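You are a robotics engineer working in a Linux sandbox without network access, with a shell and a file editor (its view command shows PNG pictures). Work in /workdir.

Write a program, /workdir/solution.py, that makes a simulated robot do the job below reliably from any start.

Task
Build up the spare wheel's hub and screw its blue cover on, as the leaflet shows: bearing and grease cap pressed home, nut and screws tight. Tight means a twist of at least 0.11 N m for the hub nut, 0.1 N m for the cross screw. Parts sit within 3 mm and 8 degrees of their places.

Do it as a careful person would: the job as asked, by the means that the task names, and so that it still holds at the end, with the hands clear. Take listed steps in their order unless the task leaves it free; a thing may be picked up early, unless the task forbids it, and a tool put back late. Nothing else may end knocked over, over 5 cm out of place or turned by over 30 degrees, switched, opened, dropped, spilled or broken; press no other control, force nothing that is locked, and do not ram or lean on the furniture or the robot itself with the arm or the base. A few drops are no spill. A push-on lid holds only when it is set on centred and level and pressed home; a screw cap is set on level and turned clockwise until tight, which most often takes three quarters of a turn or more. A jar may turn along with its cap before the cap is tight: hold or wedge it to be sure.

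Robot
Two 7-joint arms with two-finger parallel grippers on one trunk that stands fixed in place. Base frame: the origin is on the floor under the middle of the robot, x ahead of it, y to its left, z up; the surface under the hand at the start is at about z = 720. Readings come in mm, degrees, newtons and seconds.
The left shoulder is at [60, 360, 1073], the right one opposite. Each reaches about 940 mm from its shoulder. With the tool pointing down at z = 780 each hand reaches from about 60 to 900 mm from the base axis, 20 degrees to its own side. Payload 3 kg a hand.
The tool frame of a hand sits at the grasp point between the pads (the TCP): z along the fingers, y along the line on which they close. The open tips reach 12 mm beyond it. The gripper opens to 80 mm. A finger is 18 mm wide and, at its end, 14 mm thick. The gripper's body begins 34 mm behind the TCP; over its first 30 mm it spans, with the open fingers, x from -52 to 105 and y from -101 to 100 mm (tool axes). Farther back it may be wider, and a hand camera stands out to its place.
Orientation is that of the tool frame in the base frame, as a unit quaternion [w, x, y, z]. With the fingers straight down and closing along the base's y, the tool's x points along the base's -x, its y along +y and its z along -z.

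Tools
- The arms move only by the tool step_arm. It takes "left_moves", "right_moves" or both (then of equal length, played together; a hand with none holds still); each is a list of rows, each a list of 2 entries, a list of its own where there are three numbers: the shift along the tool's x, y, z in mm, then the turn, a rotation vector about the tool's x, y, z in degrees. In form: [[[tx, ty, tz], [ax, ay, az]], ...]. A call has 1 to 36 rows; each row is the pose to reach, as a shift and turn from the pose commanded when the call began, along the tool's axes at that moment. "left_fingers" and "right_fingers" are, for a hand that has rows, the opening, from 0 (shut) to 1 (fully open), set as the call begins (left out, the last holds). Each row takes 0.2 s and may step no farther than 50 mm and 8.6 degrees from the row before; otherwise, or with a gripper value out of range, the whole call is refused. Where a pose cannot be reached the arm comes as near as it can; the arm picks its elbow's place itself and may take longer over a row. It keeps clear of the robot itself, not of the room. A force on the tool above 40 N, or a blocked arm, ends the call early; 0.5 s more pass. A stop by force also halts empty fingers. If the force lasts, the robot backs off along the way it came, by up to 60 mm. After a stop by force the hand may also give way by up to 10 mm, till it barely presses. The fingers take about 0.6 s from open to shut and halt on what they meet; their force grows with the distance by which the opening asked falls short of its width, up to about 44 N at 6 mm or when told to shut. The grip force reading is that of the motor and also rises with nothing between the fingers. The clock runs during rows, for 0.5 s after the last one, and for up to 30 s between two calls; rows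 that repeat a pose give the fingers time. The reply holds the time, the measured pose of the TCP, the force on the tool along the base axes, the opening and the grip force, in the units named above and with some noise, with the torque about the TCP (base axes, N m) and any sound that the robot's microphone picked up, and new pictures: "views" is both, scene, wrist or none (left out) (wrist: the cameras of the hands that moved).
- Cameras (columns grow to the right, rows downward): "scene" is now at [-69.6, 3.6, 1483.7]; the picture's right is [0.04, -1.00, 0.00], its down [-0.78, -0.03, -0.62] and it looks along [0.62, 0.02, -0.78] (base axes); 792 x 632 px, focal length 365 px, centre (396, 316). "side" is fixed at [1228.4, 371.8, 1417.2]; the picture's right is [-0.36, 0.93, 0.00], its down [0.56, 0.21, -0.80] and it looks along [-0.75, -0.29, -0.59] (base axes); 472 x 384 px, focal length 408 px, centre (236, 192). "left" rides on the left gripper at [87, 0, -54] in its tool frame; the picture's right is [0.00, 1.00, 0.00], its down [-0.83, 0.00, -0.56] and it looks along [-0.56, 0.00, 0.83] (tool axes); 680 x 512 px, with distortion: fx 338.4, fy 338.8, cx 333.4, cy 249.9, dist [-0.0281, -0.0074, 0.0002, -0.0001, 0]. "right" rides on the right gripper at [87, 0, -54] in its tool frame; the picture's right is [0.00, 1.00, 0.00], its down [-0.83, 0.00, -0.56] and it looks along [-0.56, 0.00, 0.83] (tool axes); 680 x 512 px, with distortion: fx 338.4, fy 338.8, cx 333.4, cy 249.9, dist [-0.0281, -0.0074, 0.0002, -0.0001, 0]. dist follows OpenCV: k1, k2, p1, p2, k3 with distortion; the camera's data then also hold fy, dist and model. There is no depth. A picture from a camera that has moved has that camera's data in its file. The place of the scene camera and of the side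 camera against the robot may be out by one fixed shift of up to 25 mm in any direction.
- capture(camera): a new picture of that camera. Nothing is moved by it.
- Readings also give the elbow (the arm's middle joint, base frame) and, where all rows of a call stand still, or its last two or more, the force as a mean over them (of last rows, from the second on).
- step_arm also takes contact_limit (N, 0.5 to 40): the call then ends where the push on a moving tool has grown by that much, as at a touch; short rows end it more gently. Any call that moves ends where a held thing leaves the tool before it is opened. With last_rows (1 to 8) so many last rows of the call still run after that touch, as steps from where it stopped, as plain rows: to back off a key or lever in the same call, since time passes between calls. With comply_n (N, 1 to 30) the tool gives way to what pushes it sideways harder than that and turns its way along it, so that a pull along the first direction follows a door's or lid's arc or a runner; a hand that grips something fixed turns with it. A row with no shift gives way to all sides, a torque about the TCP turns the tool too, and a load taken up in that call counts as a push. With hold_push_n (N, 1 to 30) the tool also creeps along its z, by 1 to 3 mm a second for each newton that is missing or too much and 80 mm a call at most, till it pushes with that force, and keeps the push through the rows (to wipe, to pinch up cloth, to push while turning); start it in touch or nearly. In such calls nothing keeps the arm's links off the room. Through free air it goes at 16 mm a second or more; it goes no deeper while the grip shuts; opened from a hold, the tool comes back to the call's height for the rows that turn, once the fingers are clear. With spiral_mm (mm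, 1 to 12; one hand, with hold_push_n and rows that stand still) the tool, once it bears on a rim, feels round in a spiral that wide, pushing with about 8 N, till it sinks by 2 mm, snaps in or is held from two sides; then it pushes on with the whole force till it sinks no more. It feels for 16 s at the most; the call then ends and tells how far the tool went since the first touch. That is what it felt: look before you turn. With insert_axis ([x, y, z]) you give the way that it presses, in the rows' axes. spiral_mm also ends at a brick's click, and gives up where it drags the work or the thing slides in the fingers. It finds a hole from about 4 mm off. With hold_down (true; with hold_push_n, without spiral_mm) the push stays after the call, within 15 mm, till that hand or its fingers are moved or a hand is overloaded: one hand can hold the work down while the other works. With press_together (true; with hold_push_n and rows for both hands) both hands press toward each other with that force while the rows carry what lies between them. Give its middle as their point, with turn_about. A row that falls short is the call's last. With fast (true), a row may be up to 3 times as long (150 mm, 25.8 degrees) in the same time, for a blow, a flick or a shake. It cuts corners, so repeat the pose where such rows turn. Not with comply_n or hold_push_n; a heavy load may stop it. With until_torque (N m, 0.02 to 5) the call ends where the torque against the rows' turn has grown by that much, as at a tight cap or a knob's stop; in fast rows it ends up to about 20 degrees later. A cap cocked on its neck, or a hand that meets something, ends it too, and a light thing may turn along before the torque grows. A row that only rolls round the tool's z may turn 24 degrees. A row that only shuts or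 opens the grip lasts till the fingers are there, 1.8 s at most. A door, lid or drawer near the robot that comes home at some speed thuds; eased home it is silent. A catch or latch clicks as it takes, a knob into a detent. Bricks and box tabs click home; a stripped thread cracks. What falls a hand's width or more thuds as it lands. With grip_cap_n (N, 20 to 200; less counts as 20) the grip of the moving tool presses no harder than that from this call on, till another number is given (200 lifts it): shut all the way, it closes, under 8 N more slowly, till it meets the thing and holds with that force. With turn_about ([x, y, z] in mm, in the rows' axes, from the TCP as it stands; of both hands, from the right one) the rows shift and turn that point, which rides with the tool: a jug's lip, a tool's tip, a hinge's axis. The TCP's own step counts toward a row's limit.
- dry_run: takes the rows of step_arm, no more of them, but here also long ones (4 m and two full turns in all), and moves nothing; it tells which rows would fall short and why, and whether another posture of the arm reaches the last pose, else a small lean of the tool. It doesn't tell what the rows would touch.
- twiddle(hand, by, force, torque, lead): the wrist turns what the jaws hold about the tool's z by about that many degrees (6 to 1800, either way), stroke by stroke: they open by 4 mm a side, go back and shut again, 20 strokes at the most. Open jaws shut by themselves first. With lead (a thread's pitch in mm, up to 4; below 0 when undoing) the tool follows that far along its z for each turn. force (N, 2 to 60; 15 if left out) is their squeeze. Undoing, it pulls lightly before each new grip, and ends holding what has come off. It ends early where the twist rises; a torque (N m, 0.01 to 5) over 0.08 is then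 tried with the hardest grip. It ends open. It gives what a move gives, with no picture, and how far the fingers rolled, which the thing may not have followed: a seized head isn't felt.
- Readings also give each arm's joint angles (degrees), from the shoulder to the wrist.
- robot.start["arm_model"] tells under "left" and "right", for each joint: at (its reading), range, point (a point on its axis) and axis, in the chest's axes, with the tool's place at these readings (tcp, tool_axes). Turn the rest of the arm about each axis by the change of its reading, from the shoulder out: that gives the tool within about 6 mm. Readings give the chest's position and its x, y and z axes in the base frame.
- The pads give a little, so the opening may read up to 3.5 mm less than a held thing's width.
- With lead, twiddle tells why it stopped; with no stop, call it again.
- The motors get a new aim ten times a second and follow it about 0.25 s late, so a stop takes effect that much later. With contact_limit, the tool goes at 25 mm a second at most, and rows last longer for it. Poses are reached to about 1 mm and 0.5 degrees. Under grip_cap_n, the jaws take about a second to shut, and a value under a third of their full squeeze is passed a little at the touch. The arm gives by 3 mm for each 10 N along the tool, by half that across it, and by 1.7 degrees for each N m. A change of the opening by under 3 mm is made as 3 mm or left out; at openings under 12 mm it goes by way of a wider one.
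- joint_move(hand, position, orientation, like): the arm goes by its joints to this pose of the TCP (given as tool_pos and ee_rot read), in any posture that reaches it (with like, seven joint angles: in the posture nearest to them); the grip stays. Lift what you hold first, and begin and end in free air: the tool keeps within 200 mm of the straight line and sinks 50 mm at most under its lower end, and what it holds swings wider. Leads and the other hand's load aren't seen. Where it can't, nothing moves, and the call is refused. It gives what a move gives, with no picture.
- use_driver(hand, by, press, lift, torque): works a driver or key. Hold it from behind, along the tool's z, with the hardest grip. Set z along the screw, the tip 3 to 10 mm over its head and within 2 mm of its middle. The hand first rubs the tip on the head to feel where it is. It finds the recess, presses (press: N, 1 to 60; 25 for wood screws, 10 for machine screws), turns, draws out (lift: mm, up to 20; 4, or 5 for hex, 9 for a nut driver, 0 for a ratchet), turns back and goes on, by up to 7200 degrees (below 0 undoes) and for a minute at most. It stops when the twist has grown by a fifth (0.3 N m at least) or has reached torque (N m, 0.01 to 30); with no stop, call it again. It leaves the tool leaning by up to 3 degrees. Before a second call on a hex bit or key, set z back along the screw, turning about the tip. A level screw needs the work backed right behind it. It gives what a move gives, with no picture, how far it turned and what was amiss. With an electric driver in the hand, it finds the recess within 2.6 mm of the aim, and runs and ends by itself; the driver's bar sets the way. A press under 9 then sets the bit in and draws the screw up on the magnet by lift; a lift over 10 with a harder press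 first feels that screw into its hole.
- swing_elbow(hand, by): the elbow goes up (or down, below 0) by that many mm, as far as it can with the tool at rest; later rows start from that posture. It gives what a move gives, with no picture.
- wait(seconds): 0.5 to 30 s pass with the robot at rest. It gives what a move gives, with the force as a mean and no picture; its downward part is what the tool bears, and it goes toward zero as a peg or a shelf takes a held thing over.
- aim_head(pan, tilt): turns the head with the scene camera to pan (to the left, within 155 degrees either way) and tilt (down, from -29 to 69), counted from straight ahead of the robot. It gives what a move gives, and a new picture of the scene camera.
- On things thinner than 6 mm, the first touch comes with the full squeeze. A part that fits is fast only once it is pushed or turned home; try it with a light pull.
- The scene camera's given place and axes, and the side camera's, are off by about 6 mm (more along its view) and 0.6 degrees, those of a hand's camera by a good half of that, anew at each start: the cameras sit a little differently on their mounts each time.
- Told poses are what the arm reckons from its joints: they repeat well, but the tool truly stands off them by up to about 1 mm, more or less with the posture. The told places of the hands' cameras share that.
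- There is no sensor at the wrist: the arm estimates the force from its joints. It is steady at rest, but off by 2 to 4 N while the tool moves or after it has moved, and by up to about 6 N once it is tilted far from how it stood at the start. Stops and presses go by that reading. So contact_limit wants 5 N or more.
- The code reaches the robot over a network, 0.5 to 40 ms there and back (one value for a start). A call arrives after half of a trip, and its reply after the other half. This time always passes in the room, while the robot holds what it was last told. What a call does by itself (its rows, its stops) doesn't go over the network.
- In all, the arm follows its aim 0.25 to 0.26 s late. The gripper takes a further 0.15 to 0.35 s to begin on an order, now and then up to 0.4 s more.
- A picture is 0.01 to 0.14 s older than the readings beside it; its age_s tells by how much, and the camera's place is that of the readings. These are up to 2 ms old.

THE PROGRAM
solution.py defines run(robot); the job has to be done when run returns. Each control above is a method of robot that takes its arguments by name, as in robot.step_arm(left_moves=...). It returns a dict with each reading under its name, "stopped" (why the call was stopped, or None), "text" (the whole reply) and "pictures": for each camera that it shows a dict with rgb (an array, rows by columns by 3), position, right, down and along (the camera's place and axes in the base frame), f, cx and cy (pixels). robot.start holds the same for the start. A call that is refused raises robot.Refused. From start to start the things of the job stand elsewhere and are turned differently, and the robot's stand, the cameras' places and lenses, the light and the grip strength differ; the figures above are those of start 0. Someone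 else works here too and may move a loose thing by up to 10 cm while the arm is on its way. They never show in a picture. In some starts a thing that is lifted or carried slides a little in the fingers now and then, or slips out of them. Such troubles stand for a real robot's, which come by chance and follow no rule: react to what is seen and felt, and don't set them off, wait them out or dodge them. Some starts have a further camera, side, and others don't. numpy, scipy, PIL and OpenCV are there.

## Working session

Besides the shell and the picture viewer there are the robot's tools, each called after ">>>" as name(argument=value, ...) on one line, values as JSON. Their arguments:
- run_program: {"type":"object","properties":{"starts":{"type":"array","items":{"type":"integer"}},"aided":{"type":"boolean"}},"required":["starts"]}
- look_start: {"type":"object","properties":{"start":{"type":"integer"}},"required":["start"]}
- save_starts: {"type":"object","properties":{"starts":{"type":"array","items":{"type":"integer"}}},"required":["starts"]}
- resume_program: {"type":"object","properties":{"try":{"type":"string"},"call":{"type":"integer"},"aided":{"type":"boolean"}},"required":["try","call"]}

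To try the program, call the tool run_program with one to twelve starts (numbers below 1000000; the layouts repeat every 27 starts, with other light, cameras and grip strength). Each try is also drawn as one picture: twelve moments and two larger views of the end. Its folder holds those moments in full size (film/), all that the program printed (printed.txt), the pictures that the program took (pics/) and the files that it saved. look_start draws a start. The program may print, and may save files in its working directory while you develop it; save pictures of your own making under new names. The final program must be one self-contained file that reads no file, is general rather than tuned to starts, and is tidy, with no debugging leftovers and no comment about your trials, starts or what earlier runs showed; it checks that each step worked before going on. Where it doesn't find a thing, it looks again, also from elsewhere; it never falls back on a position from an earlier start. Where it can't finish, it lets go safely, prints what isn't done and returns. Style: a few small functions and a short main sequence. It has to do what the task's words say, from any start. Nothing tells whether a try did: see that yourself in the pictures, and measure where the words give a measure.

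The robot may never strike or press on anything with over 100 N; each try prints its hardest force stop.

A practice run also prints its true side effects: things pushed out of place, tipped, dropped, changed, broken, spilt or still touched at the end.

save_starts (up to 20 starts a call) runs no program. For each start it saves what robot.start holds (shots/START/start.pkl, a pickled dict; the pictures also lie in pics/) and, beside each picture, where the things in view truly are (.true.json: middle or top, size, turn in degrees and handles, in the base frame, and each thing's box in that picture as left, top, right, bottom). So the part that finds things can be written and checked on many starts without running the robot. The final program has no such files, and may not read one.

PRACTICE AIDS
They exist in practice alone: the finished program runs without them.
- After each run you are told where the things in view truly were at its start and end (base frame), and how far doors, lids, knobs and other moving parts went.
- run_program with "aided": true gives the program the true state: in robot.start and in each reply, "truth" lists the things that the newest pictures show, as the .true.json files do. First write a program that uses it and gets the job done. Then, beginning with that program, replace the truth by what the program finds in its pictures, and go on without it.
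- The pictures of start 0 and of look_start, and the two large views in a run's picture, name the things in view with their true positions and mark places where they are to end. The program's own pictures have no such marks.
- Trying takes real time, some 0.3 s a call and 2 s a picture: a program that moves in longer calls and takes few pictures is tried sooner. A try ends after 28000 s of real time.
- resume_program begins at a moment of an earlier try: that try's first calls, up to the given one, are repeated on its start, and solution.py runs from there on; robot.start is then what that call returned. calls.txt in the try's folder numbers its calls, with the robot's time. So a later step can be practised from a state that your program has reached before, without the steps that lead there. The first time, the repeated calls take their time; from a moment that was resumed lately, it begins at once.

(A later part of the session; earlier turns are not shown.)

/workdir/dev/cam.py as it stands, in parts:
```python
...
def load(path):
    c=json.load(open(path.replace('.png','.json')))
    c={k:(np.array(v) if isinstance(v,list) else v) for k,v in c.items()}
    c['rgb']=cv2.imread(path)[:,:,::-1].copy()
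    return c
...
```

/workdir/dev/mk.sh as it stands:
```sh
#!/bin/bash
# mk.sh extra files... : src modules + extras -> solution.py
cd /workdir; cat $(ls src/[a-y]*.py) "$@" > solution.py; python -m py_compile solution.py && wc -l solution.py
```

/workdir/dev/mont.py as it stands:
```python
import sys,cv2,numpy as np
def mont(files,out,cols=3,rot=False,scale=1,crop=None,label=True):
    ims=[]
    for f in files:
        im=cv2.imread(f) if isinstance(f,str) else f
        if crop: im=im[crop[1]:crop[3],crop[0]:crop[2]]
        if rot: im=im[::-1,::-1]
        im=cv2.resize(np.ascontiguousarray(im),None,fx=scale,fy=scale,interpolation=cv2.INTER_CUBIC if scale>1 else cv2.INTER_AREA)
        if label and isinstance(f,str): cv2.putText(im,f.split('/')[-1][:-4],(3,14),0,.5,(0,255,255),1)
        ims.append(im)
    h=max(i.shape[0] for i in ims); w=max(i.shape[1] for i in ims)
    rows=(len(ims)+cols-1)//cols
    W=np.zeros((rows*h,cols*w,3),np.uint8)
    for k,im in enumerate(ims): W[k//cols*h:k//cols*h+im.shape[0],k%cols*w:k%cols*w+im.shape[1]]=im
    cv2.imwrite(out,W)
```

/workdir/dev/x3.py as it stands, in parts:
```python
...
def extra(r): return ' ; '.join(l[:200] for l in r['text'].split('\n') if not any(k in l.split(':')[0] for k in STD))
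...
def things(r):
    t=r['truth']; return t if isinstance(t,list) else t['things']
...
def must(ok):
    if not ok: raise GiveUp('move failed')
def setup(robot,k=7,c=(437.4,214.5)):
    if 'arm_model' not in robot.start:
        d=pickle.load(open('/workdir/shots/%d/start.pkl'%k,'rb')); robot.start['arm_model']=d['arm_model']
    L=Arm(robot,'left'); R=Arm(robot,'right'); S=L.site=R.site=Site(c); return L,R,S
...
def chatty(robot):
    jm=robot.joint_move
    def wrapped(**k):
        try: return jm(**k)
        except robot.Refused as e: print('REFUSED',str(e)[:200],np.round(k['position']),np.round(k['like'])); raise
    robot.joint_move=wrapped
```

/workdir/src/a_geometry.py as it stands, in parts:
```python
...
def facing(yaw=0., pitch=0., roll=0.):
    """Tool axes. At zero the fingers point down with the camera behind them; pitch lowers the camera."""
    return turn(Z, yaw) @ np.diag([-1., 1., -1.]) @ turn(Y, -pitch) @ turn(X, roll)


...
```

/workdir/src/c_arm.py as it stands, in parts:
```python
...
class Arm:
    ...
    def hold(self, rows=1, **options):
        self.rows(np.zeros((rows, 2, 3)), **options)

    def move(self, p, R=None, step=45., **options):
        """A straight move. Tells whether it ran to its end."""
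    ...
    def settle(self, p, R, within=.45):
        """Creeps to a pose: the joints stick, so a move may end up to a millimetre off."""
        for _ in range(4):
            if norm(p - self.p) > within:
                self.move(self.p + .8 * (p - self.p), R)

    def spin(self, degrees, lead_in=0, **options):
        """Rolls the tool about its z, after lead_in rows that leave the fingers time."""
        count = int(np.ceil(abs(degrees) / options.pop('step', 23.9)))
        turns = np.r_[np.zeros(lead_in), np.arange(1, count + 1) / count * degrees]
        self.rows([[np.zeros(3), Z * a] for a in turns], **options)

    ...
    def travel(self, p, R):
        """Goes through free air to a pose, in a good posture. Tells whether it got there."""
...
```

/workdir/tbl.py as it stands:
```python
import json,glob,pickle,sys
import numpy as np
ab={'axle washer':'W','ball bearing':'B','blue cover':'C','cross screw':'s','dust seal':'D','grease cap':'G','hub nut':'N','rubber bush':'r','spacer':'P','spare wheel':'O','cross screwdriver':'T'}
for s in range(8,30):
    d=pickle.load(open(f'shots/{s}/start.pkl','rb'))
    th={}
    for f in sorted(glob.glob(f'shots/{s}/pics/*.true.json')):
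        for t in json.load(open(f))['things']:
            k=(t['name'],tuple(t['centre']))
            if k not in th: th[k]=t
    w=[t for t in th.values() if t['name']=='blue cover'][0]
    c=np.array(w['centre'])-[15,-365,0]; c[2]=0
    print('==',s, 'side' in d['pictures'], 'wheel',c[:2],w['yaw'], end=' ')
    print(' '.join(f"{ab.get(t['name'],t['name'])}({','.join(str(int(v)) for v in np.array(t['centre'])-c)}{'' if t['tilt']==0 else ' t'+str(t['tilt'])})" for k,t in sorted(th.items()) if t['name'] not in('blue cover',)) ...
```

>>> resume_program(try="017_start7", call=394, aided=true)

```text
start 7: the program ran to its end; ended at 687 s after 113 calls; force stops 8, the hardest at 63 N; side effects: none; picture: runs/033_start7/film.png
truly, at the start (base frame, mm): spacer middle [601.0, 540.0, 737.0], turned -175.0 degrees; dust seal middle [652.0, 560.0, 735.0], turned -30.0 degrees; axle washer middle [562.0, 495.0, 743.0], turned -90.0 degrees; rubber bush middle [491.0, 645.0, 737.0], turned 145.0 degrees; rubber bush middle [460.0, 591.0, 737.0], turned -167.0 degrees; rubber bush middle [487.0, 536.0, 737.0], turned -90.0 degrees; rubber bush middle [605.0, 492.0, 737.0], turned -37.0 degrees; blue cover middle [452.0, -150.0, 772.0], turned -90.0 degrees; ball bearing middle [666.0, 471.0, 737.0], turned 89.0 degrees; hub nut middle [562.0, 555.0, 737.0], turned -90.0 degrees; grease cap middle [589.0, 654.0, 751.0], turned 146.0 degrees; cross screw middle [394.0, 619.0, 736.0], turned 20.0 degrees; cross screw middle [394.0, 589.0, 736.0], turned -82.0 degrees; cross screw middle [432.0, 536.0, 743.0], turned -90.0 degrees; cross screw middle [432.0, 489.0, 743.0], turned -90.0 degrees; spare wheel middle [437.0, 215.0, 779.0], turned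 -90.0 degrees
truly, at the end (base frame, mm): spacer middle [437.0, 215.0, 798.0], turned -173.0 degrees; dust seal middle [437.0, 214.0, 797.0], turned -32.0 degrees; axle washer middle [437.0, 215.0, 805.0], turned -90.0 degrees; rubber bush middle [364.0, 288.0, 816.0], turned -36.0 degrees; rubber bush middle [364.0, 140.0, 816.0], turned 153.0 degrees; rubber bush middle [511.0, 288.0, 816.0], turned -90.0 degrees; rubber bush middle [511.0, 141.0, 816.0], turned -39.0 degrees; blue cover middle [439.0, 213.0, 837.0], turned -89.0 degrees; ball bearing middle [437.0, 215.0, 788.0], turned 33.0 degrees; hub nut middle [437.0, 215.0, 811.0], turned -120.0 degrees; grease cap middle [437.0, 215.0, 803.0], turned -35.0 degrees; cross screw middle [394.0, 620.0, 736.0], turned 76.0 degrees; cross screw middle [395.0, 589.0, 736.0], turned -27.0 degrees; cross screw middle [511.0, 288.0, 817.0], turned 138.0 degrees; spare wheel middle [437.0, 215.0, 779.0], turned -90.0 degrees; wheel board middle [432.0, 195.0, 738.0], turned -90.0 degrees
   truth [('blue cover', [439.0, 212.0, 837.0], 0, -89.0)]
[{'name': 'blue cover', 'centre': [439.0, 212.0, 837.0], 'size': [264.0, 264.0, 31.0], 'yaw': -89.0, 'tilt': 0, 'foot_top_z': [821.0, 853.0]}]
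edge r 115.6  z 824.3  F [-1.4 -0.2  1.3] True
edge r 99.1  z 824.3  F [0.  0.2 1.4] True
edge r 92.9  z 823.7  F [-1.5  0.6  2.3] True
edge r 89.6  z 823.3  F [-1.3  2.7  6.3] True
edge r 86.0  z 823.6  F [0.5 0.6 0.9] True
edge r 84.6  z 824.1  F [-2.1  0.5  0.6] True
edge r 84.3  z 824.2  F [-0.3  0.7  1.8] True
edge r 80.8  z 823.6  F [-1.4  1.7  3.1] True
edge r 80.5  z 825.3  F [-2.6  1.4  0.9] True
edge r 79.8  z 826.0  F [-3.8  3.6  1.6] True
edge r 79.3  z 828.5  F [-2.4  1.4 -0.3] True
edge r 70.2  z 833.4  F [-1.2  0.3  4.9] True
edge r 66.0  z 835.4  F [-0.8  1.   0.6] True
edge r 55.8  z 836.4  F [-1.3 -0.3  2.7] True
edge r 40.9  z 838.1  F [-0.3  0.5 -0.2] True
   truth [('blue cover', [439.0, 213.0, 837.0], 0, -89.0)]
[{'name': 'blue cover', 'centre': [439.0, 213.0, 837.0], 'size': [264.0, 264.0, 31.0], 'yaw': -89.0, 'tilt': 0, 'foot_top_z': [821.0, 853.0]}]
```

```bash
cd /workdir
cat > dev/e9.py <<'E'
def run(robot):
    L,R,S=setup(robot); chatty(robot)
    head=np.array([510.7,288.1,0]); Q=facing(135)
    def scr(): return [(t['centre'],t['yaw'],t['tilt']) for t in things(robot.capture(camera='left')) if t['name'] in('cross screw','blue cover') and t['centre'][2]>800]
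    L.move(L.p+12*Z); must(L.travel(head+850*Z,facing(40))); L.hold(2,opening=14); print(L.q)
    for rep in range(7):
        L.move(head+843*Z,facing(45)); L.settle(head+841*Z,facing(45),.3); L.move(head+832*Z,step=.7,contact_limit=5); z=L.p[2]; L.hold(3,opening=0)
        print('z %.1f op %.1f'%(z,L.opening),L.force,L.reply['left_grip_force'])
        for part in range(2):
            M=[];O=[]
            for k in range(6):
                L.spin(15,hold_push_n=4); M.append(L.moment[2]); O.append(L.opening)
                if 'heard' in L.reply['text'] or L.stopped: print(extra(L.reply))
            print(np.array(M),'%.2f'%np.mean(M),np.array(O),scr(),L.p.round(1))
        L.hold(3,opening=14); L.move(head+844*Z); L.spin(-180)
E
dev/mk.sh dev/x3.py dev/e9.py
```

```text
477 solution.py
```

>>> resume_program(try="017_start7", call=394, aided=true)

```text
start 7: the program ran to its end; ended at 730 s after 167 calls; force stops 0; side effects: none; picture: runs/034_start7/film.png
truly, at the start (base frame, mm): spacer middle [601.0, 540.0, 737.0], turned -175.0 degrees; dust seal middle [652.0, 560.0, 735.0], turned -30.0 degrees; axle washer middle [562.0, 495.0, 743.0], turned -90.0 degrees; rubber bush middle [491.0, 645.0, 737.0], turned 145.0 degrees; rubber bush middle [460.0, 591.0, 737.0], turned -167.0 degrees; rubber bush middle [487.0, 536.0, 737.0], turned -90.0 degrees; rubber bush middle [605.0, 492.0, 737.0], turned -37.0 degrees; blue cover middle [452.0, -150.0, 772.0], turned -90.0 degrees; ball bearing middle [666.0, 471.0, 737.0], turned 89.0 degrees; hub nut middle [562.0, 555.0, 737.0], turned -90.0 degrees; grease cap middle [589.0, 654.0, 751.0], turned 146.0 degrees; cross screw middle [394.0, 619.0, 736.0], turned 20.0 degrees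; cross screw middle [394.0, 589.0, 736.0], turned -82.0 degrees; cross screw middle [432.0, 536.0, 743.0], turned -90.0 degrees; cross screw middle [432.0, 489.0, 743.0], turned -90.0 degrees; spare wheel middle [437.0, 215.0, 779.0], turned -90.0 degrees
truly, at the end (base frame, mm): blue cover middle [440.0, 215.0, 837.0], turned -89.0 degrees; grease cap middle [437.0, 215.0, 803.0], turned -35.0 degrees; cross screw middle [510.0, 288.0, 816.0], turned 107.0 degrees; spare wheel middle [437.0, 215.0, 779.0], turned -90.0 degrees; wheel board middle [432.0, 195.0, 738.0], turned -90.0 degrees; leaflet middle [810.0, 249.0, 853.0], turned -92.0 degrees; cross screwdriver middle [337.0, 540.0, 747.0], turned 90.0 degrees; old engine middle [586.0, -606.0, 852.0], turned -90.0 degrees
 0.   24.7  49.1]
z 835.4 op 9.5 [-1.6  1.6  3.7] 51.9
[-0.03 -0.08 -0.11  0.03  0.02 -0.08] -0.04 [9.5 9.5 9.5 9.5 9.5 9.5] [([440.0, 214.0, 837.0], -89.0, 0), ([510.0, 288.0, 817.0], 49.0, 0)] [510.9 287.9 835.2]
[ 0.09  0.07 -0.06  0.07  0.04  0.02] 0.04 [9.5 9.5 9.5 9.5 9.4 9.4] [([439.0, 215.0, 837.0], -89.0, 0), ([510.0, 288.0, 817.0], -38.0, 0)] [510.5 287.9 835.7]
z 835.5 op 9.4 [-0.7  0.1  4.3] 51.9
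[-0.06  0.03 -0.07  0.11  0.05  0.07] 0.02 [9.4 9.4 9.4 9.4 9.4 9.4] [([440.0, 215.0, 837.0], -89.0, 0), ([510.0, 288.0, 816.0], -119.0, 0)] [510.8 288.  835.6]
[ 0.02 -0.03 -0.03  0.02  0.05  0.14] 0.03 [9.4 9.4 9.4 9.4 9.2 9.2] [([440.0, 215.0, 836.0], -89.0, 0), ([510.0, 288.0, 816.0], 157.0, 0)] [510.2 287.9 835.4]
z 835.4 op 9.2 [-0.3  1.5  4.1] 51.9
[ 0.03  0.14 -0.04  0.05  0.12  0.1 ] 0.07 [9.2 9.2 9.2 9.4 9.4 9.4] [([440.0, 215.0, 836.0], -88.0, 0), ([510.0, 288.0, 816.0], 106.0, 0)] [511.  287.8 835.1]
[0.17 0.07 0.15 0.25 0.1  0.  ] 0.12 [9.4 9.5 9.4 9.4 9.5 9.4] [([440.0, 215.0, 836.0], -89.0, 0), ([510.0, 288.0, 816.0], 106.0, 0)] [510.7 288.2 835.1]
z 835.2 op 8.8 [-2.   0.3  3.5] 51.8
[ 0.08 -0.02  0.04  0.18  0.05 -0.07] 0.04 [8.8 9.2 8.8 9.  8.5 9. ] [([439.0, 215.0, 836.0], -89.0, 0), ([510.0, 288.0, 816.0], 106.0, 0)] [511.1 287.5 836.1]
[ 0.17  0.06 -0.05  0.2  -0.05 -0.06] 0.05 [8.8 9.4 8.8 8.8 9.1 9. ] [([439.0, 215.0, 836.0], -89.0, 0), ([510.0, 288.0, 816.0], 106.0, 0)] [510.  287.6 836.3]
z 835.1 op 9.2 [ 0.5 -0.2  0.5] 51.7
[ 0.19  0.21  0.13  0.15 -0.02  0.12] 0.13 [9.4 9.5 9.4 9.4 9.4 9.4] [([439.0, 215.0, 836.0], -89.0, 0), ([510.0, 288.0, 816.0], 106.0, 0)] [510.8 287.9 835. ]
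[ 0.16  0.   -0.03  0.14  0.07  0.09] 0.07 [9.4 9.5 9.4 9.4 9.5 9.4] [([439.0, 215.0, 836.0], -89.0, 0), ([510.0, 288.0, 816.0], 106.0, 0)] [510.8 288.2 835.1]
z 835.3 op 8.8 [-1.   1.   2.5] 51.9
[ 0.02  0.14 -0.07  0.17  0.    0.1 ] 0.06 [8.8 9.2 8.8 8.8 9.1 8.8] [([439.0, 215.0, 836.0], -89.0, 0), ([510.0, 288.0, 816.0], 106.0, 0)] [510.7 287.9 836.2]
[ 0.06  0.03 -0.03  0.17  0.07  0.02] 0.05 [8.8 9.4 8.8 8.8 9.  8.8] [([439.0, 215.0, 836.0], -89.0, 0), ([510.0, 288.0, 816.0], 106.0, 0)] [510.6 288.  836.3]
z 835.1 op 9.2 [-5.1  2.3  9. ] 51.9
[0.07 0.07 0.2  0.19 0.22 0.04] 0.13 [9.4 9.5 9.4 9.4 9.4 9.4] [([439.0, 215.0, 836.0], -89.0, 0), ([510.0, 288.0, 816.0], 106.0, 0)] [510.3 288.4 835.2]
[0.15 0.1  0.07 0.   0.05 0.04] 0.07 [9.4 9.4 9.4 9.4 9.5 9.4] [([439.0, 215.0, 836.0], -89.0, 0), ([510.0, 288.0, 816.0], 106.0, 0)] [509.8 287.5 835.2]
```

```bash
cd /workdir
cat dev/fit0.py dev/x1.py dev/x2.py dev/off.py; python tbl.py | head -60
```

```text
import numpy as np, cv2, pickle, glob
from scipy.spatial.transform import Rotation as Rot
np.set_printoptions(suppress=True,precision=2,linewidth=200)
class View:
    def __init__(s,pic):
        s.pic=pic
        s.rgb=pic['rgb']; s.img=cv2.GaussianBlur(np.log(pic['rgb'].astype(np.float32)+12),(0,0),.7)
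        s.f=np.array([pic['f'],pic.get('fy',pic['f'])]); s.c=np.array([pic['cx'],pic['cy']]); s.k=np.array(pic.get('dist',np.zeros(5)),float)
        s.R0=Rot.from_matrix(np.array([pic['right'],pic['down'],pic['along']])).as_matrix(); s.C0=np.array(pic['position'],float); s.mount(np.zeros(6))
    def mount(s,m):
        s.C=s.C0+m[:3]@s.R0; s.R=Rot.from_rotvec(m[3:6],degrees=True).as_matrix()@s.R0; s.fs=1+m[6]/100 if len(m)>6 else 1
    def project(s,P):
        q=(P-s.C)@s.R.T; u=q[...,:2]/q[...,2:]; r2=(u*u).sum(-1,keepdims=True); k=s.k
        x,y=u[...,:1],u[...,1:]
        t=np.concatenate([2*k[2]*x*y+k[3]*(r2+2*x*x),k[2]*(r2+2*y*y)+2*k[3]*x*y],-1)
        return (u*(1+r2*(k[0]+r2*(k[1]+r2*k[4])))+t)*s.f*s.fs+s.c
    def sample(s,px):
        px=px.astype(np.float32); return cv2.remap(s.img,px[...,0],px[...,1],cv2.INTER_LINEAR,borderMode=cv2.BORDER_REPLICATE)
    def edges(s,P,T,reach):
        p=s.project(P); t=s.project(P+.1*T)-p; t/=np.linalg.norm(t,axis=1,keepdims=True); n=t[:,::-1]*[1,-1]
        o=np.arange(-reach-1,reach+1.01,.5)
        prof=sum(s.sample(p[:,None]+n[:,None]*o[:,None]+t[:,None]*a) for a in (-1.2,0,1.2))/3
        g=np.linalg.norm(prof[:,2:]-prof[:,:-2],axis=2); o=o[1:-1]
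        pk=(g[:,1:-1]>=g[:,2:])&(g[:,1:-1]>=g[:,:-2])
        i=(np.sqrt(g[:,1:-1])*pk*np.exp(-.5*(o[1:-1]/reach)**2)).argmax(1)+1; j=np.arange(len(p))
        a,b,c=g[j,i-1],g[j,i],g[j,i+1]
        d=o[i]+.25*np.clip((a-c)/(a-2*b+c-1e-9),-2,2)
        w=np.clip(b/.15,0,1)*pk[j,i-1]*(p>4).all(1)*(p<np.array(s.img.shape[1::-1])-5).all(1)
        return p+n*d[:,None],n,w
def circle(c,r,n):
    a=np.arange(n)*2*np.pi/n; u=np.c_[np.cos(a),np.sin(a),0*a]
    return np.array(c)+r*u,np.c_[-u[:,1],u[:,0],0*a]
def solve(views,model,x,prior,reaches,mask=None):
    "model(x,i)->P,T and sets the view's mount"
    x0=x.copy()
    for reach in reaches:
        tg=[]
        for i,v in enumerate(views):
            P,T=model(x,i); e,n,w=v.edges(P,T,reach)
            if mask: w=w*mask(v,i,e)
            tg.append((e,n,w))
        def res(x): return np.concatenate([((v.project(model(x,i)[0])-e)*n).sum(1) for i,(v,(e,n,w)) in enumerate(zip(views,tg))])
        W=np.concatenate([t[2] for t in tg]); r=res(x)
        J=np.stack([(res(x+d)-r)/1e-3 for d in np.eye(len(x))*1e-3],1); dx=np.zeros(len(x))
        for _ in range(6):
            w=W/(1+((r+J@dx)/(.2*reach))**2)
            dx=np.linalg.solve(J.T@(J*w[:,None])+np.diag(1/prior**2),-J.T@(w*r)-(x-x0)/prior**2)
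        x=x+dx
    r=res(x); return x,r,W
def fingermask(v,op):
    m=np.zeros(v.img.shape[:2],np.uint8)
    Ct=np.array([[0,1,0],[-.8266,0,-.5627],[-.5627,0,.8266]])
    for sg in (1,-1):
        pts=np.array([[x,sg*(op/2+y),z] for x in (-12,12) for y,z in ((-3,15),(17,15),(-3,-10),(30,-30),(5,-40),(30,-40))])
        q=(pts-[87,0,-54])@Ct.T; px=q[:,:2]/q[:,2:]*v.f+v.c
        cv2.fillConvexPoly(m,cv2.convexHull(px.astype(np.int32)),1)
    return m
def draw(v,P,s=2,col=(0,255,0),im=None):
    if im is None: im=cv2.resize(v.rgb[:,:,::-1],None,fx=s,fy=s,interpolation=cv2.INTER_CUBIC)
    for p in v.project(P): cv2.circle(im,tuple(((p+.5)*s-.5).round().astype(int)),0 if s<3 else 1,col,-1)
    return im
def things(r):
    t=r['truth']; return t if isinstance(t,list) else t['things']
def calibrate(L,w):
    V=[];M=[]
    for d,Q in ((270,down(0,-25)),(200,down(-70,-15)),(200,down(-140,0)),(190,down(30,-10))):
        L.go(w+[0,0,12]-Q@(CAM+ALONG*d),Q,step=48,turn=8.4,fingers=0); v=View(L.shot()); V.append(v); M.append(fingermask(v,0))
    def mask(v,i,e):
        e=e.round().astype(int); return 1-M[i][e[:,1].clip(0,511),e[:,0].clip(0,679)]
    def cat(L): return np.concatenate([l[0] for l in L]),np.concatenate([l[1] for l in L])
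    def model(x,i):
        V[i].mount(x[:6]); c=x[6:9]
        return cat([circle(c,75.8,120),circle(c+[0,0,31],123.8,120),circle(c+[0,0,44.7],138.9,120)])
    x=np.r_[np.zeros(6),w]; prior=np.r_[3,3,3,.4,.4,.4,5,5,3]
    x,r,W=solve(V,model,x,prior,[12,12,8],lambda v,i,e:mask(v,i,e)*(np.arange(len(e))<120))
    x,r,W=solve(V,model,x,prior,[5,3,2,2],mask); print('cal',x)
    return x[:6],x[6:9]
def st(A,tag): print(tag,'t',A.last['time_s'],'pos',A.pos(),'err',(A.pos()-A.p).round(1),'F',A.g('force'),'M',A.g('moment'),'op',A.g('opening'),A.g('grip_force'),'|',' '.join(l for l in A.last['text'].split('\n') if ':' not in l[:22] or l.startswith(('sound','stop','heard')))[:330].split('left joints allow')[0])
def tell(A,names):
    r=A.robot.capture(camera=A.side)
    print('   truth',[(t['name'],t['centre'],t['tilt'],t['yaw']) for t in things(r) if t['name'] in names])
def pick(A,c,top,Q,width,depth,**kw):
    p=np.array([c[0],c[1],top-depth])-Q[:,2]*12
    A.go([A.p[0],A.p[1],max(A.p[2],890)],step=48)
    A.go([p[0],p[1],890],Q,step=48,turn=8.4,fingers=width+12)
    A.go(p+[0,0,15],step=40); A.go(p,step=8,hold=1)
    A.grip(0,1,**kw); st(A,'gripped'); A.go([p[0],p[1],890],step=40); st(A,'lifted')
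def touch(A,dz,limit=6,step=2):
    A.go(A.p+[0,0,-dz],step=step,contact_limit=limit)
STD=('time_s','tool_pos','ee_rot','_force','mean force','_moment','_opening','joint angles','_elbow','chest','head pan','joints allow','stops so far')
def extra(r): return ' ; '.join(l[:260] for l in r['text'].split('\n') if not any(k in l.split(':')[0] for k in STD))
def st(A,tag): print(tag,'t',A.last['time_s'],'pos',A.pos(),'err',(A.pos()-A.p).round(1),'F',A.g('force'),'M',A.g('moment'),'op',A.g('opening'),A.g('grip_force'),'|',extra(A.last))
import pickle,time,glob,sys
for f in sorted(glob.glob('/workdir/src/[a-y]*.py')): exec(compile(open(f).read(),f,'exec'))
np.set_printoptions(suppress=True,precision=1,linewidth=200)
class Fake:
    def __init__(s,k): s.start=pickle.load(open(f'/workdir/shots/{k}/start.pkl','rb'))
def arms(k,c):
    r=Fake(k); L=Arm(r,'left'); R=Arm(r,'right'); S=L.site=R.site=Site(c); return L,R,S
== 8 True wheel [437.  65.] -90.0 W(125,280,743) B(289,327,725) s(-63,338,736 t80) s(-12,468,724 t80) s(-5,321,743) s(47,358,736 t80) D(213,445,735) G(117,410,751) N(220,328,737) r(-20,435,737) r(33,401,737) r(94,339,737) r(129,338,737) P(239,273,730 t45) O(0,0,779)
== 9 True wheel [437. 115.] -90.0 W(125,280,743) B(125,338,737) s(-50,411,736 t80) s(-43,343,736 t80) s(-5,274,743) s(58,473,724 t80) T(-100,325,747) D(32,425,735) G(117,410,751) N(266,337,725) r(50,274,737) r(168,271,737) r(181,449,737) r(228,402,737) P(207,276,737)
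== 10 True wheel [437. 165.] -90.0 W(125,280,743) B(193,256,737) s(-47,349,736 t80) s(-13,439,736 t80) s(-5,274,743) s(-5,321,743) T(-100,325,747) D(224,409,735) G(117,410,751) N(110,325,737) r(50,274,737) r(50,321,737) r(54,380,737) r(174,451,737) P(210,339,737)
== 11 True wheel [487. 115.] -90.0 W(125,280,743) B(185,280,737) s(-31,364,736 t80) s(-5,274,743) s(-5,321,743) s(-5,368,743) D(201,441,735) G(-6,456,751) N(95,242,737) r(47,453,737) r(77,375,737) r(89,336,737) r(243,316,725) P(263,252,725) O(0,0,779)
== 12 True wheel [537. 115.] -90.0 W(125,280,743) B(185,280,737) s(-5,274,743) s(-5,321,743) s(66,409,736 t80) s(99,355,736 t80) D(-8,454,735) G(139,438,751) N(132,328,737) r(50,321,737) r(170,239,737) r(238,413,725) r(238,463,725) P(257,269,725) O(0,0,779)
== 13 True wheel [537.  65.] -90.0 W(125,280,743) B(227,318,737) s(-56,378,736 t80) s(-45,341,736 t80) s(-5,321,743) s(13,456,736 t77) D(220,434,735) G(110,440,751) N(260,258,725) r(-35,454,737) r(115,316,737) r(166,267,737) r(201,386,737) P(293,339,725) O(0,0,779)
== 14 True wheel [537.  65.] -90.0 W(125,280,743) B(203,261,737) s(-38,348,736 t80) s(-7,466,730 t123) s(-5,321,743) s(37,344,736 t80) D(198,386,735) G(111,458,751) N(125,340,737) r(-34,414,737) r(15,375,737) r(78,344,737) r(134,241,737) P(205,328,737) O(0,0,779)
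== 15 True wheel [437. 115.] -90.0 W(125,280,743) B(213,261,737) s(-41,342,736 t80) s(-32,374,736 t80) s(-5,274,743) s(58,366,736 t80) D(210,391,735) G(131,445,751) N(160,339,737) r(-23,459,737) r(12,348,737) r(161,295,737) r(194,308,737) P(247,317,725) O(0,0,779)
== 16 True wheel [537. 115.] -90.0 W(125,280,743) B(189,265,737) s(-61,371,736 t80) s(-5,321,743) s(0,243,736 t80) s(144,428,736 t80) D(34,444,735) G(216,457,750 t12) N(167,342,737) r(-58,412,737) r(28,383,737) r(226,316,737) r(291,337,725) P(264,262,725) O(0,0,779)
== 17 True wheel [437.  65.] -90.0 W(125,280,743) B(173,261,737) s(-35,428,736 t80) s(-5,274,743) s(-5,321,743) s(9,465,730 t38) D(208,391,735) G(117,410,751) N(264,333,725) r(-36,356,737) r(50,321,737) r(228,438,737) r(276,289,725) P(185,340,737) O(0,0,779)
== 18 True wheel [487. 115.] -90.0 W(125,280,743) B(185,280,737) s(-58,362,736 t80) s(-5,274,743) s(-5,321,743) s(238,404,731 t180) T(-100,325,747) D(214,451,735) G(52,385,751) N(285,332,725) r(-83,456,737) r(27,474,728 t90) r(169,240,737) r(239,270,725) P(110,325,737)
== 19 True wheel [437. 115.] -90.0 W(125,280,743) B(139,343,737) s(-63,414,736 t80) s(-5,274,743) s(-5,321,743) s(202,448,736 t80) D(145,400,735) G(51,439,751) N(244,350,730 t90) r(-74,458,737) r(-49,363,737) r(223,282,737) r(281,308,725) P(47,342,737) O(0,0,779)
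== 20 True wheel [537.  65.] -90.0 W(125,280,743) B(185,280,737) s(-58,355,736 t80) s(-19,468,724 t80) s(-5,321,743) s(0,247,736 t80) D(235,463,730 t27) G(188,403,751) N(270,336,725) r(-52,469,728 t90) r(121,319,737) r(187,470,728 t90) r(283,265,725) P(185,340,737) O(0,0,779)
== 21 True wheel [437. 165.] -90.0 W(125,280,743) B(185,280,737) s(-24,440,736 t80) s(-5,274,743) s(-5,321,743) s(244,356,724 t81) D(236,402,732 t35) G(152,395,751) N(125,340,737) r(66,469,726 t11) r(95,400,737) r(210,241,737) r(248,318,725) P(185,340,737) O(0,0,779)
== 22 True wheel [587.  65.] -90.0 W(125,280,743) B(238,292,733 t34) s(-5,274,743) s(-5,321,743) s(8,458,735 t73) s(22,361,736 t80) T(-100,325,747) D(220,387,735) G(106,451,751) N(125,340,737) r(84,352,737) r(149,245,737) r(161,458,737) r(186,280,737) P(185,340,737)
== 23 True wheel [487. 115.] -90.0 W(125,280,743) B(237,293,733 t38) s(-5,274,743) s(5,239,736 t80) s(59,467,724 t80) s(117,457,736 t80) D(185,400,735) G(48,397,751) N(287,265,725) r(-3,469,728 t26) r(97,335,737) r(104,243,737) r(224,415,737) P(145,334,737) O(0,0,779)
== 24 True wheel [487. 115.] -90.0 W(125,280,743) B(212,270,737) s(-5,274,743) s(-5,321,743) s(92,475,724 t81) s(166,372,736 t80) T(-100,325,747) D(213,449,735) G(104,402,751) N(264,296,725) r(-38,458,737) r(31,393,737) r(80,338,737) r(137,326,737) P(210,334,737)
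== 25 True wheel [487.  65.] -90.0 W(125,280,743) B(217,285,737) s(-35,338,736 t80) s(-28,376,736 t80) s(-5,274,743) s(18,420,736 t80) T(-100,325,747) D(102,349,735) G(115,459,751) N(289,345,725) r(-56,411,737) r(50,321,737) r(146,353,737) r(240,334,725) P(185,340,737)
== 26 True wheel [437. 115.] -90.0 W(125,280,743) B(283,308,725) s(-47,336,736 t80) s(-37,365,736 t80) s(-5,321,743) s(43,409,736 t80) D(185,447,735) G(117,410,751) N(225,309,737) r(-36,423,737) r(140,313,737) r(171,238,737) r(214,396,737) P(228,255,737) O(0,0,779)
== 27 True wheel [437.  65.] -90.0 W(125,280,743) B(284,260,725) s(-33,337,736 t80) s(-5,274,743) s(73,471,724 t81) s(225,407,734 t90) D(235,448,732 t37) G(125,444,751) N(166,263,737) r(50,321,737) r(84,361,737) r(122,354,737) r(186,317,737) P(239,258,730 t45) O(0,0,779)
== 28 True wheel [437.  65.] -90.0 W(125,280,743) B(186,252,737) s(-5,274,743) s(-5,321,743) s(86,408,736 t80) s(131,471,731 t180) D(209,408,735) G(-40,368,751) N(125,340,737) r(-58,469,725) r(54,438,737) r(85,242,737) r(282,264,725) P(185,340,737) O(0,0,779)
== 29 True wheel [537.  65.] -90.0 W(125,280,743) B(239,286,732 t31) s(-5,274,743) s(-5,321,743) s(79,423,736 t80) s(93,372,736 t80) D(206,413,735) G(141,446,751) N(125,340,737) r(4,452,737) r(48,343,737) r(50,274,737) r(225,468,725) P(183,254,737) O(0,0,779)
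```

```bash
cd /workdir; python - <<'E'
import sys,pickle; sys.path.insert(0,'dev')
from mont import mont
import numpy as np
ims=[]
for r in ('007_start0','008_start1','008_start4','008_start6','008_start20','008_start22'):
    d=pickle.load(open(f'runs/{r}/data.pkl','rb')); P=[l for l in d['log'] if l['tag']=='parts']
    print(r,len(P),[ (np.array(l['pic']['position'])-[*d['w'][:2],0]).round() for l in P][:6] if r=='007_start0' else '')
    ims.append(P[1]['pic']['rgb'][:,:,::-1])
mont(ims,'v/a.png',cols=3,rot=True)
E
```

```text
007_start0 6 [array([-66., 344., 944.]), array([ 54., 345., 944.]), array([174., 345., 944.]), array([217., 310., 914.]), array([ 87., 309., 913.]), array([-34., 309., 912.])]
008_start1 6 
008_start4 6 
008_start6 6 
008_start20 6 
008_start22 6 
```

View /workdir/v/a.png

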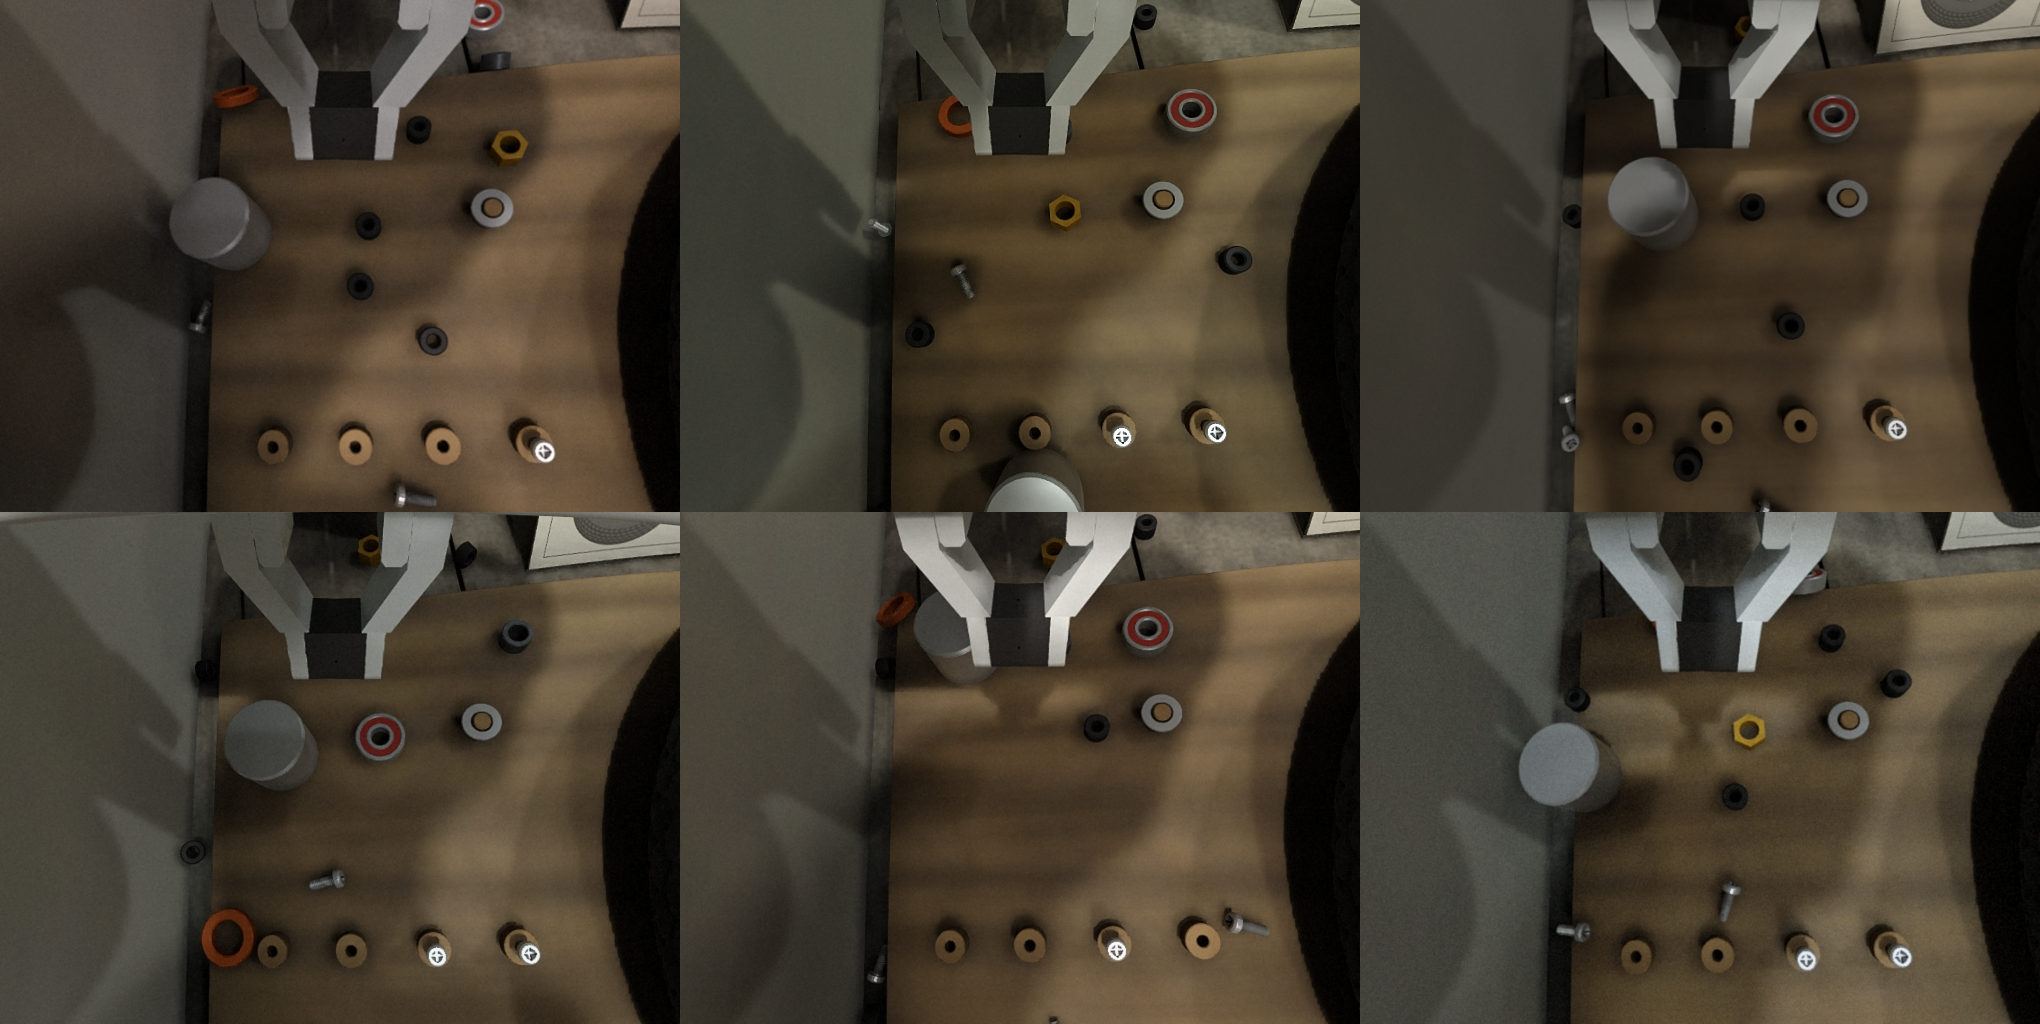

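```bash
cd /workdir; python - <<'E'
import pickle,numpy as np
for k in range(0,27,2):
    d=pickle.load(open(f'shots/{k}/start.pkl','rb')); print(k,d['left_tool_pos'],d['left_ee_rot'],d['right_tool_pos'],d['head pan, tilt'],list(d['pictures']))
print({k:(v if k!='rgb' else v.shape) for k,v in d['pictures']['left'].items()})
E
python - <<'E'
import sys,pickle; sys.path.insert(0,'/workdir/dev')
from mont import mont
d=pickle.load(open('/workdir/runs/008_start4/data.pkl','rb')); P=[l['pic']['rgb'][:,:,::-1] for l in d['log'] if l['tag']=='wheel']
mont(P[:4]+[pickle.load(open('/workdir/shots/%d/start.pkl'%k,'rb'))['pictures']['scene']['rgb'][::-1,::-1,::-1][60:572,56:736] for k in (4,22)],'/workdir/v/a.png',cols=3,rot=True,scale=.8)
E
```

```text
0 [368.7, 421.4, 1076.8] [0.0, 0.0, 1.0, 0.0] [574.2, 31.7, 1033.1] [2.2, 51.7] ['scene', 'right', 'left', 'side']
2 [308.7, 374.0, 1117.9] [0.0, 0.0, 1.0, -0.001] [482.5, 50.1, 1039.5] [1.1, 49.0] ['scene', 'right', 'left', 'side']
4 [292.1, 387.2, 1116.1] [0.0, 0.0, 1.0, 0.0] [408.0, 47.4, 1072.3] [5.0, 48.7] ['scene', 'right', 'left', 'side']
6 [284.0, 393.2, 1073.9] [-0.001, 0.0, 1.0, 0.0] [408.2, 46.0, 1059.8] [2.2, 52.0] ['scene', 'right', 'left', 'side']
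8 [388.4, 402.2, 1072.8] [-0.001, 0.0, 1.0, 0.0] [481.5, 60.8, 1042.9] [1.8, 52.0] ['scene', 'right', 'left', 'side']
10 [421.5, 485.1, 1061.9] [0.0, 0.0, 1.0, 0.0] [484.9, 13.6, 1074.5] [6.7, 49.2] ['scene', 'right', 'left', 'side']
12 [294.0, 386.2, 1111.9] [0.0, 0.0, 1.0, 0.0] [408.6, 38.3, 1106.4] [4.5, 48.4] ['scene', 'right', 'left', 'side']
14 [390.5, 407.2, 1079.5] [0.0, 0.0, 1.0, 0.0] [593.8, 16.5, 1086.5] [4.5, 49.5] ['scene', 'right', 'left', 'side']
16 [338.1, 422.7, 1118.4] [0.0, 0.0, 1.0, 0.0] [483.3, 45.3, 1024.0] [4.8, 40.6] ['scene', 'right', 'left', 'side']
18 [358.2, 450.7, 1023.5] [-0.001, 0.001, 1.0, 0.0] [523.4, 18.5, 1048.8] [11.1, 51.9] ['scene', 'right', 'left', 'side']
20 [376.5, 422.4, 1039.7] [0.001, -0.001, 1.0, 0.0] [645.7, 21.9, 1026.3] [4.2, 49.0] ['scene', 'right', 'left', 'side']
22 [379.7, 406.6, 1017.7] [-0.001, -0.001, 1.0, 0.0] [408.8, 37.7, 1061.8] [1.0, 46.2] ['scene', 'right', 'left', 'side']
24 [457.4, 477.0, 1023.7] [0.0, 0.0, 1.0, 0.0] [570.4, 15.9, 1048.5] [5.7, 50.6] ['scene', 'right', 'left', 'side']
26 [348.3, 493.4, 1039.4] [-0.001, 0.0, 1.0, 0.0] [475.8, 94.9, 1045.7] [8.2, 53.5] ['scene', 'right', 'left', 'side']
{'position': array([ 262.1,  493.4, 1091.8]), 'right': array([-0.0014,  1.    ,  0.0014]), 'down': array([8.266e-01, 3.000e-04, 5.627e-01]), 'along': array([ 0.5627,  0.002 , -0.8266]), 'f': 338.4, 'cx': 333.4, 'cy': 249.9, 'fy': 338.8, 'dist': array([-0.0281, -0.0074,  0.0002, -0.0001,  0.    ]), 'model': 'radial', 'age_s': 0.041, 'rgb': (512, 680, 3)}
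```

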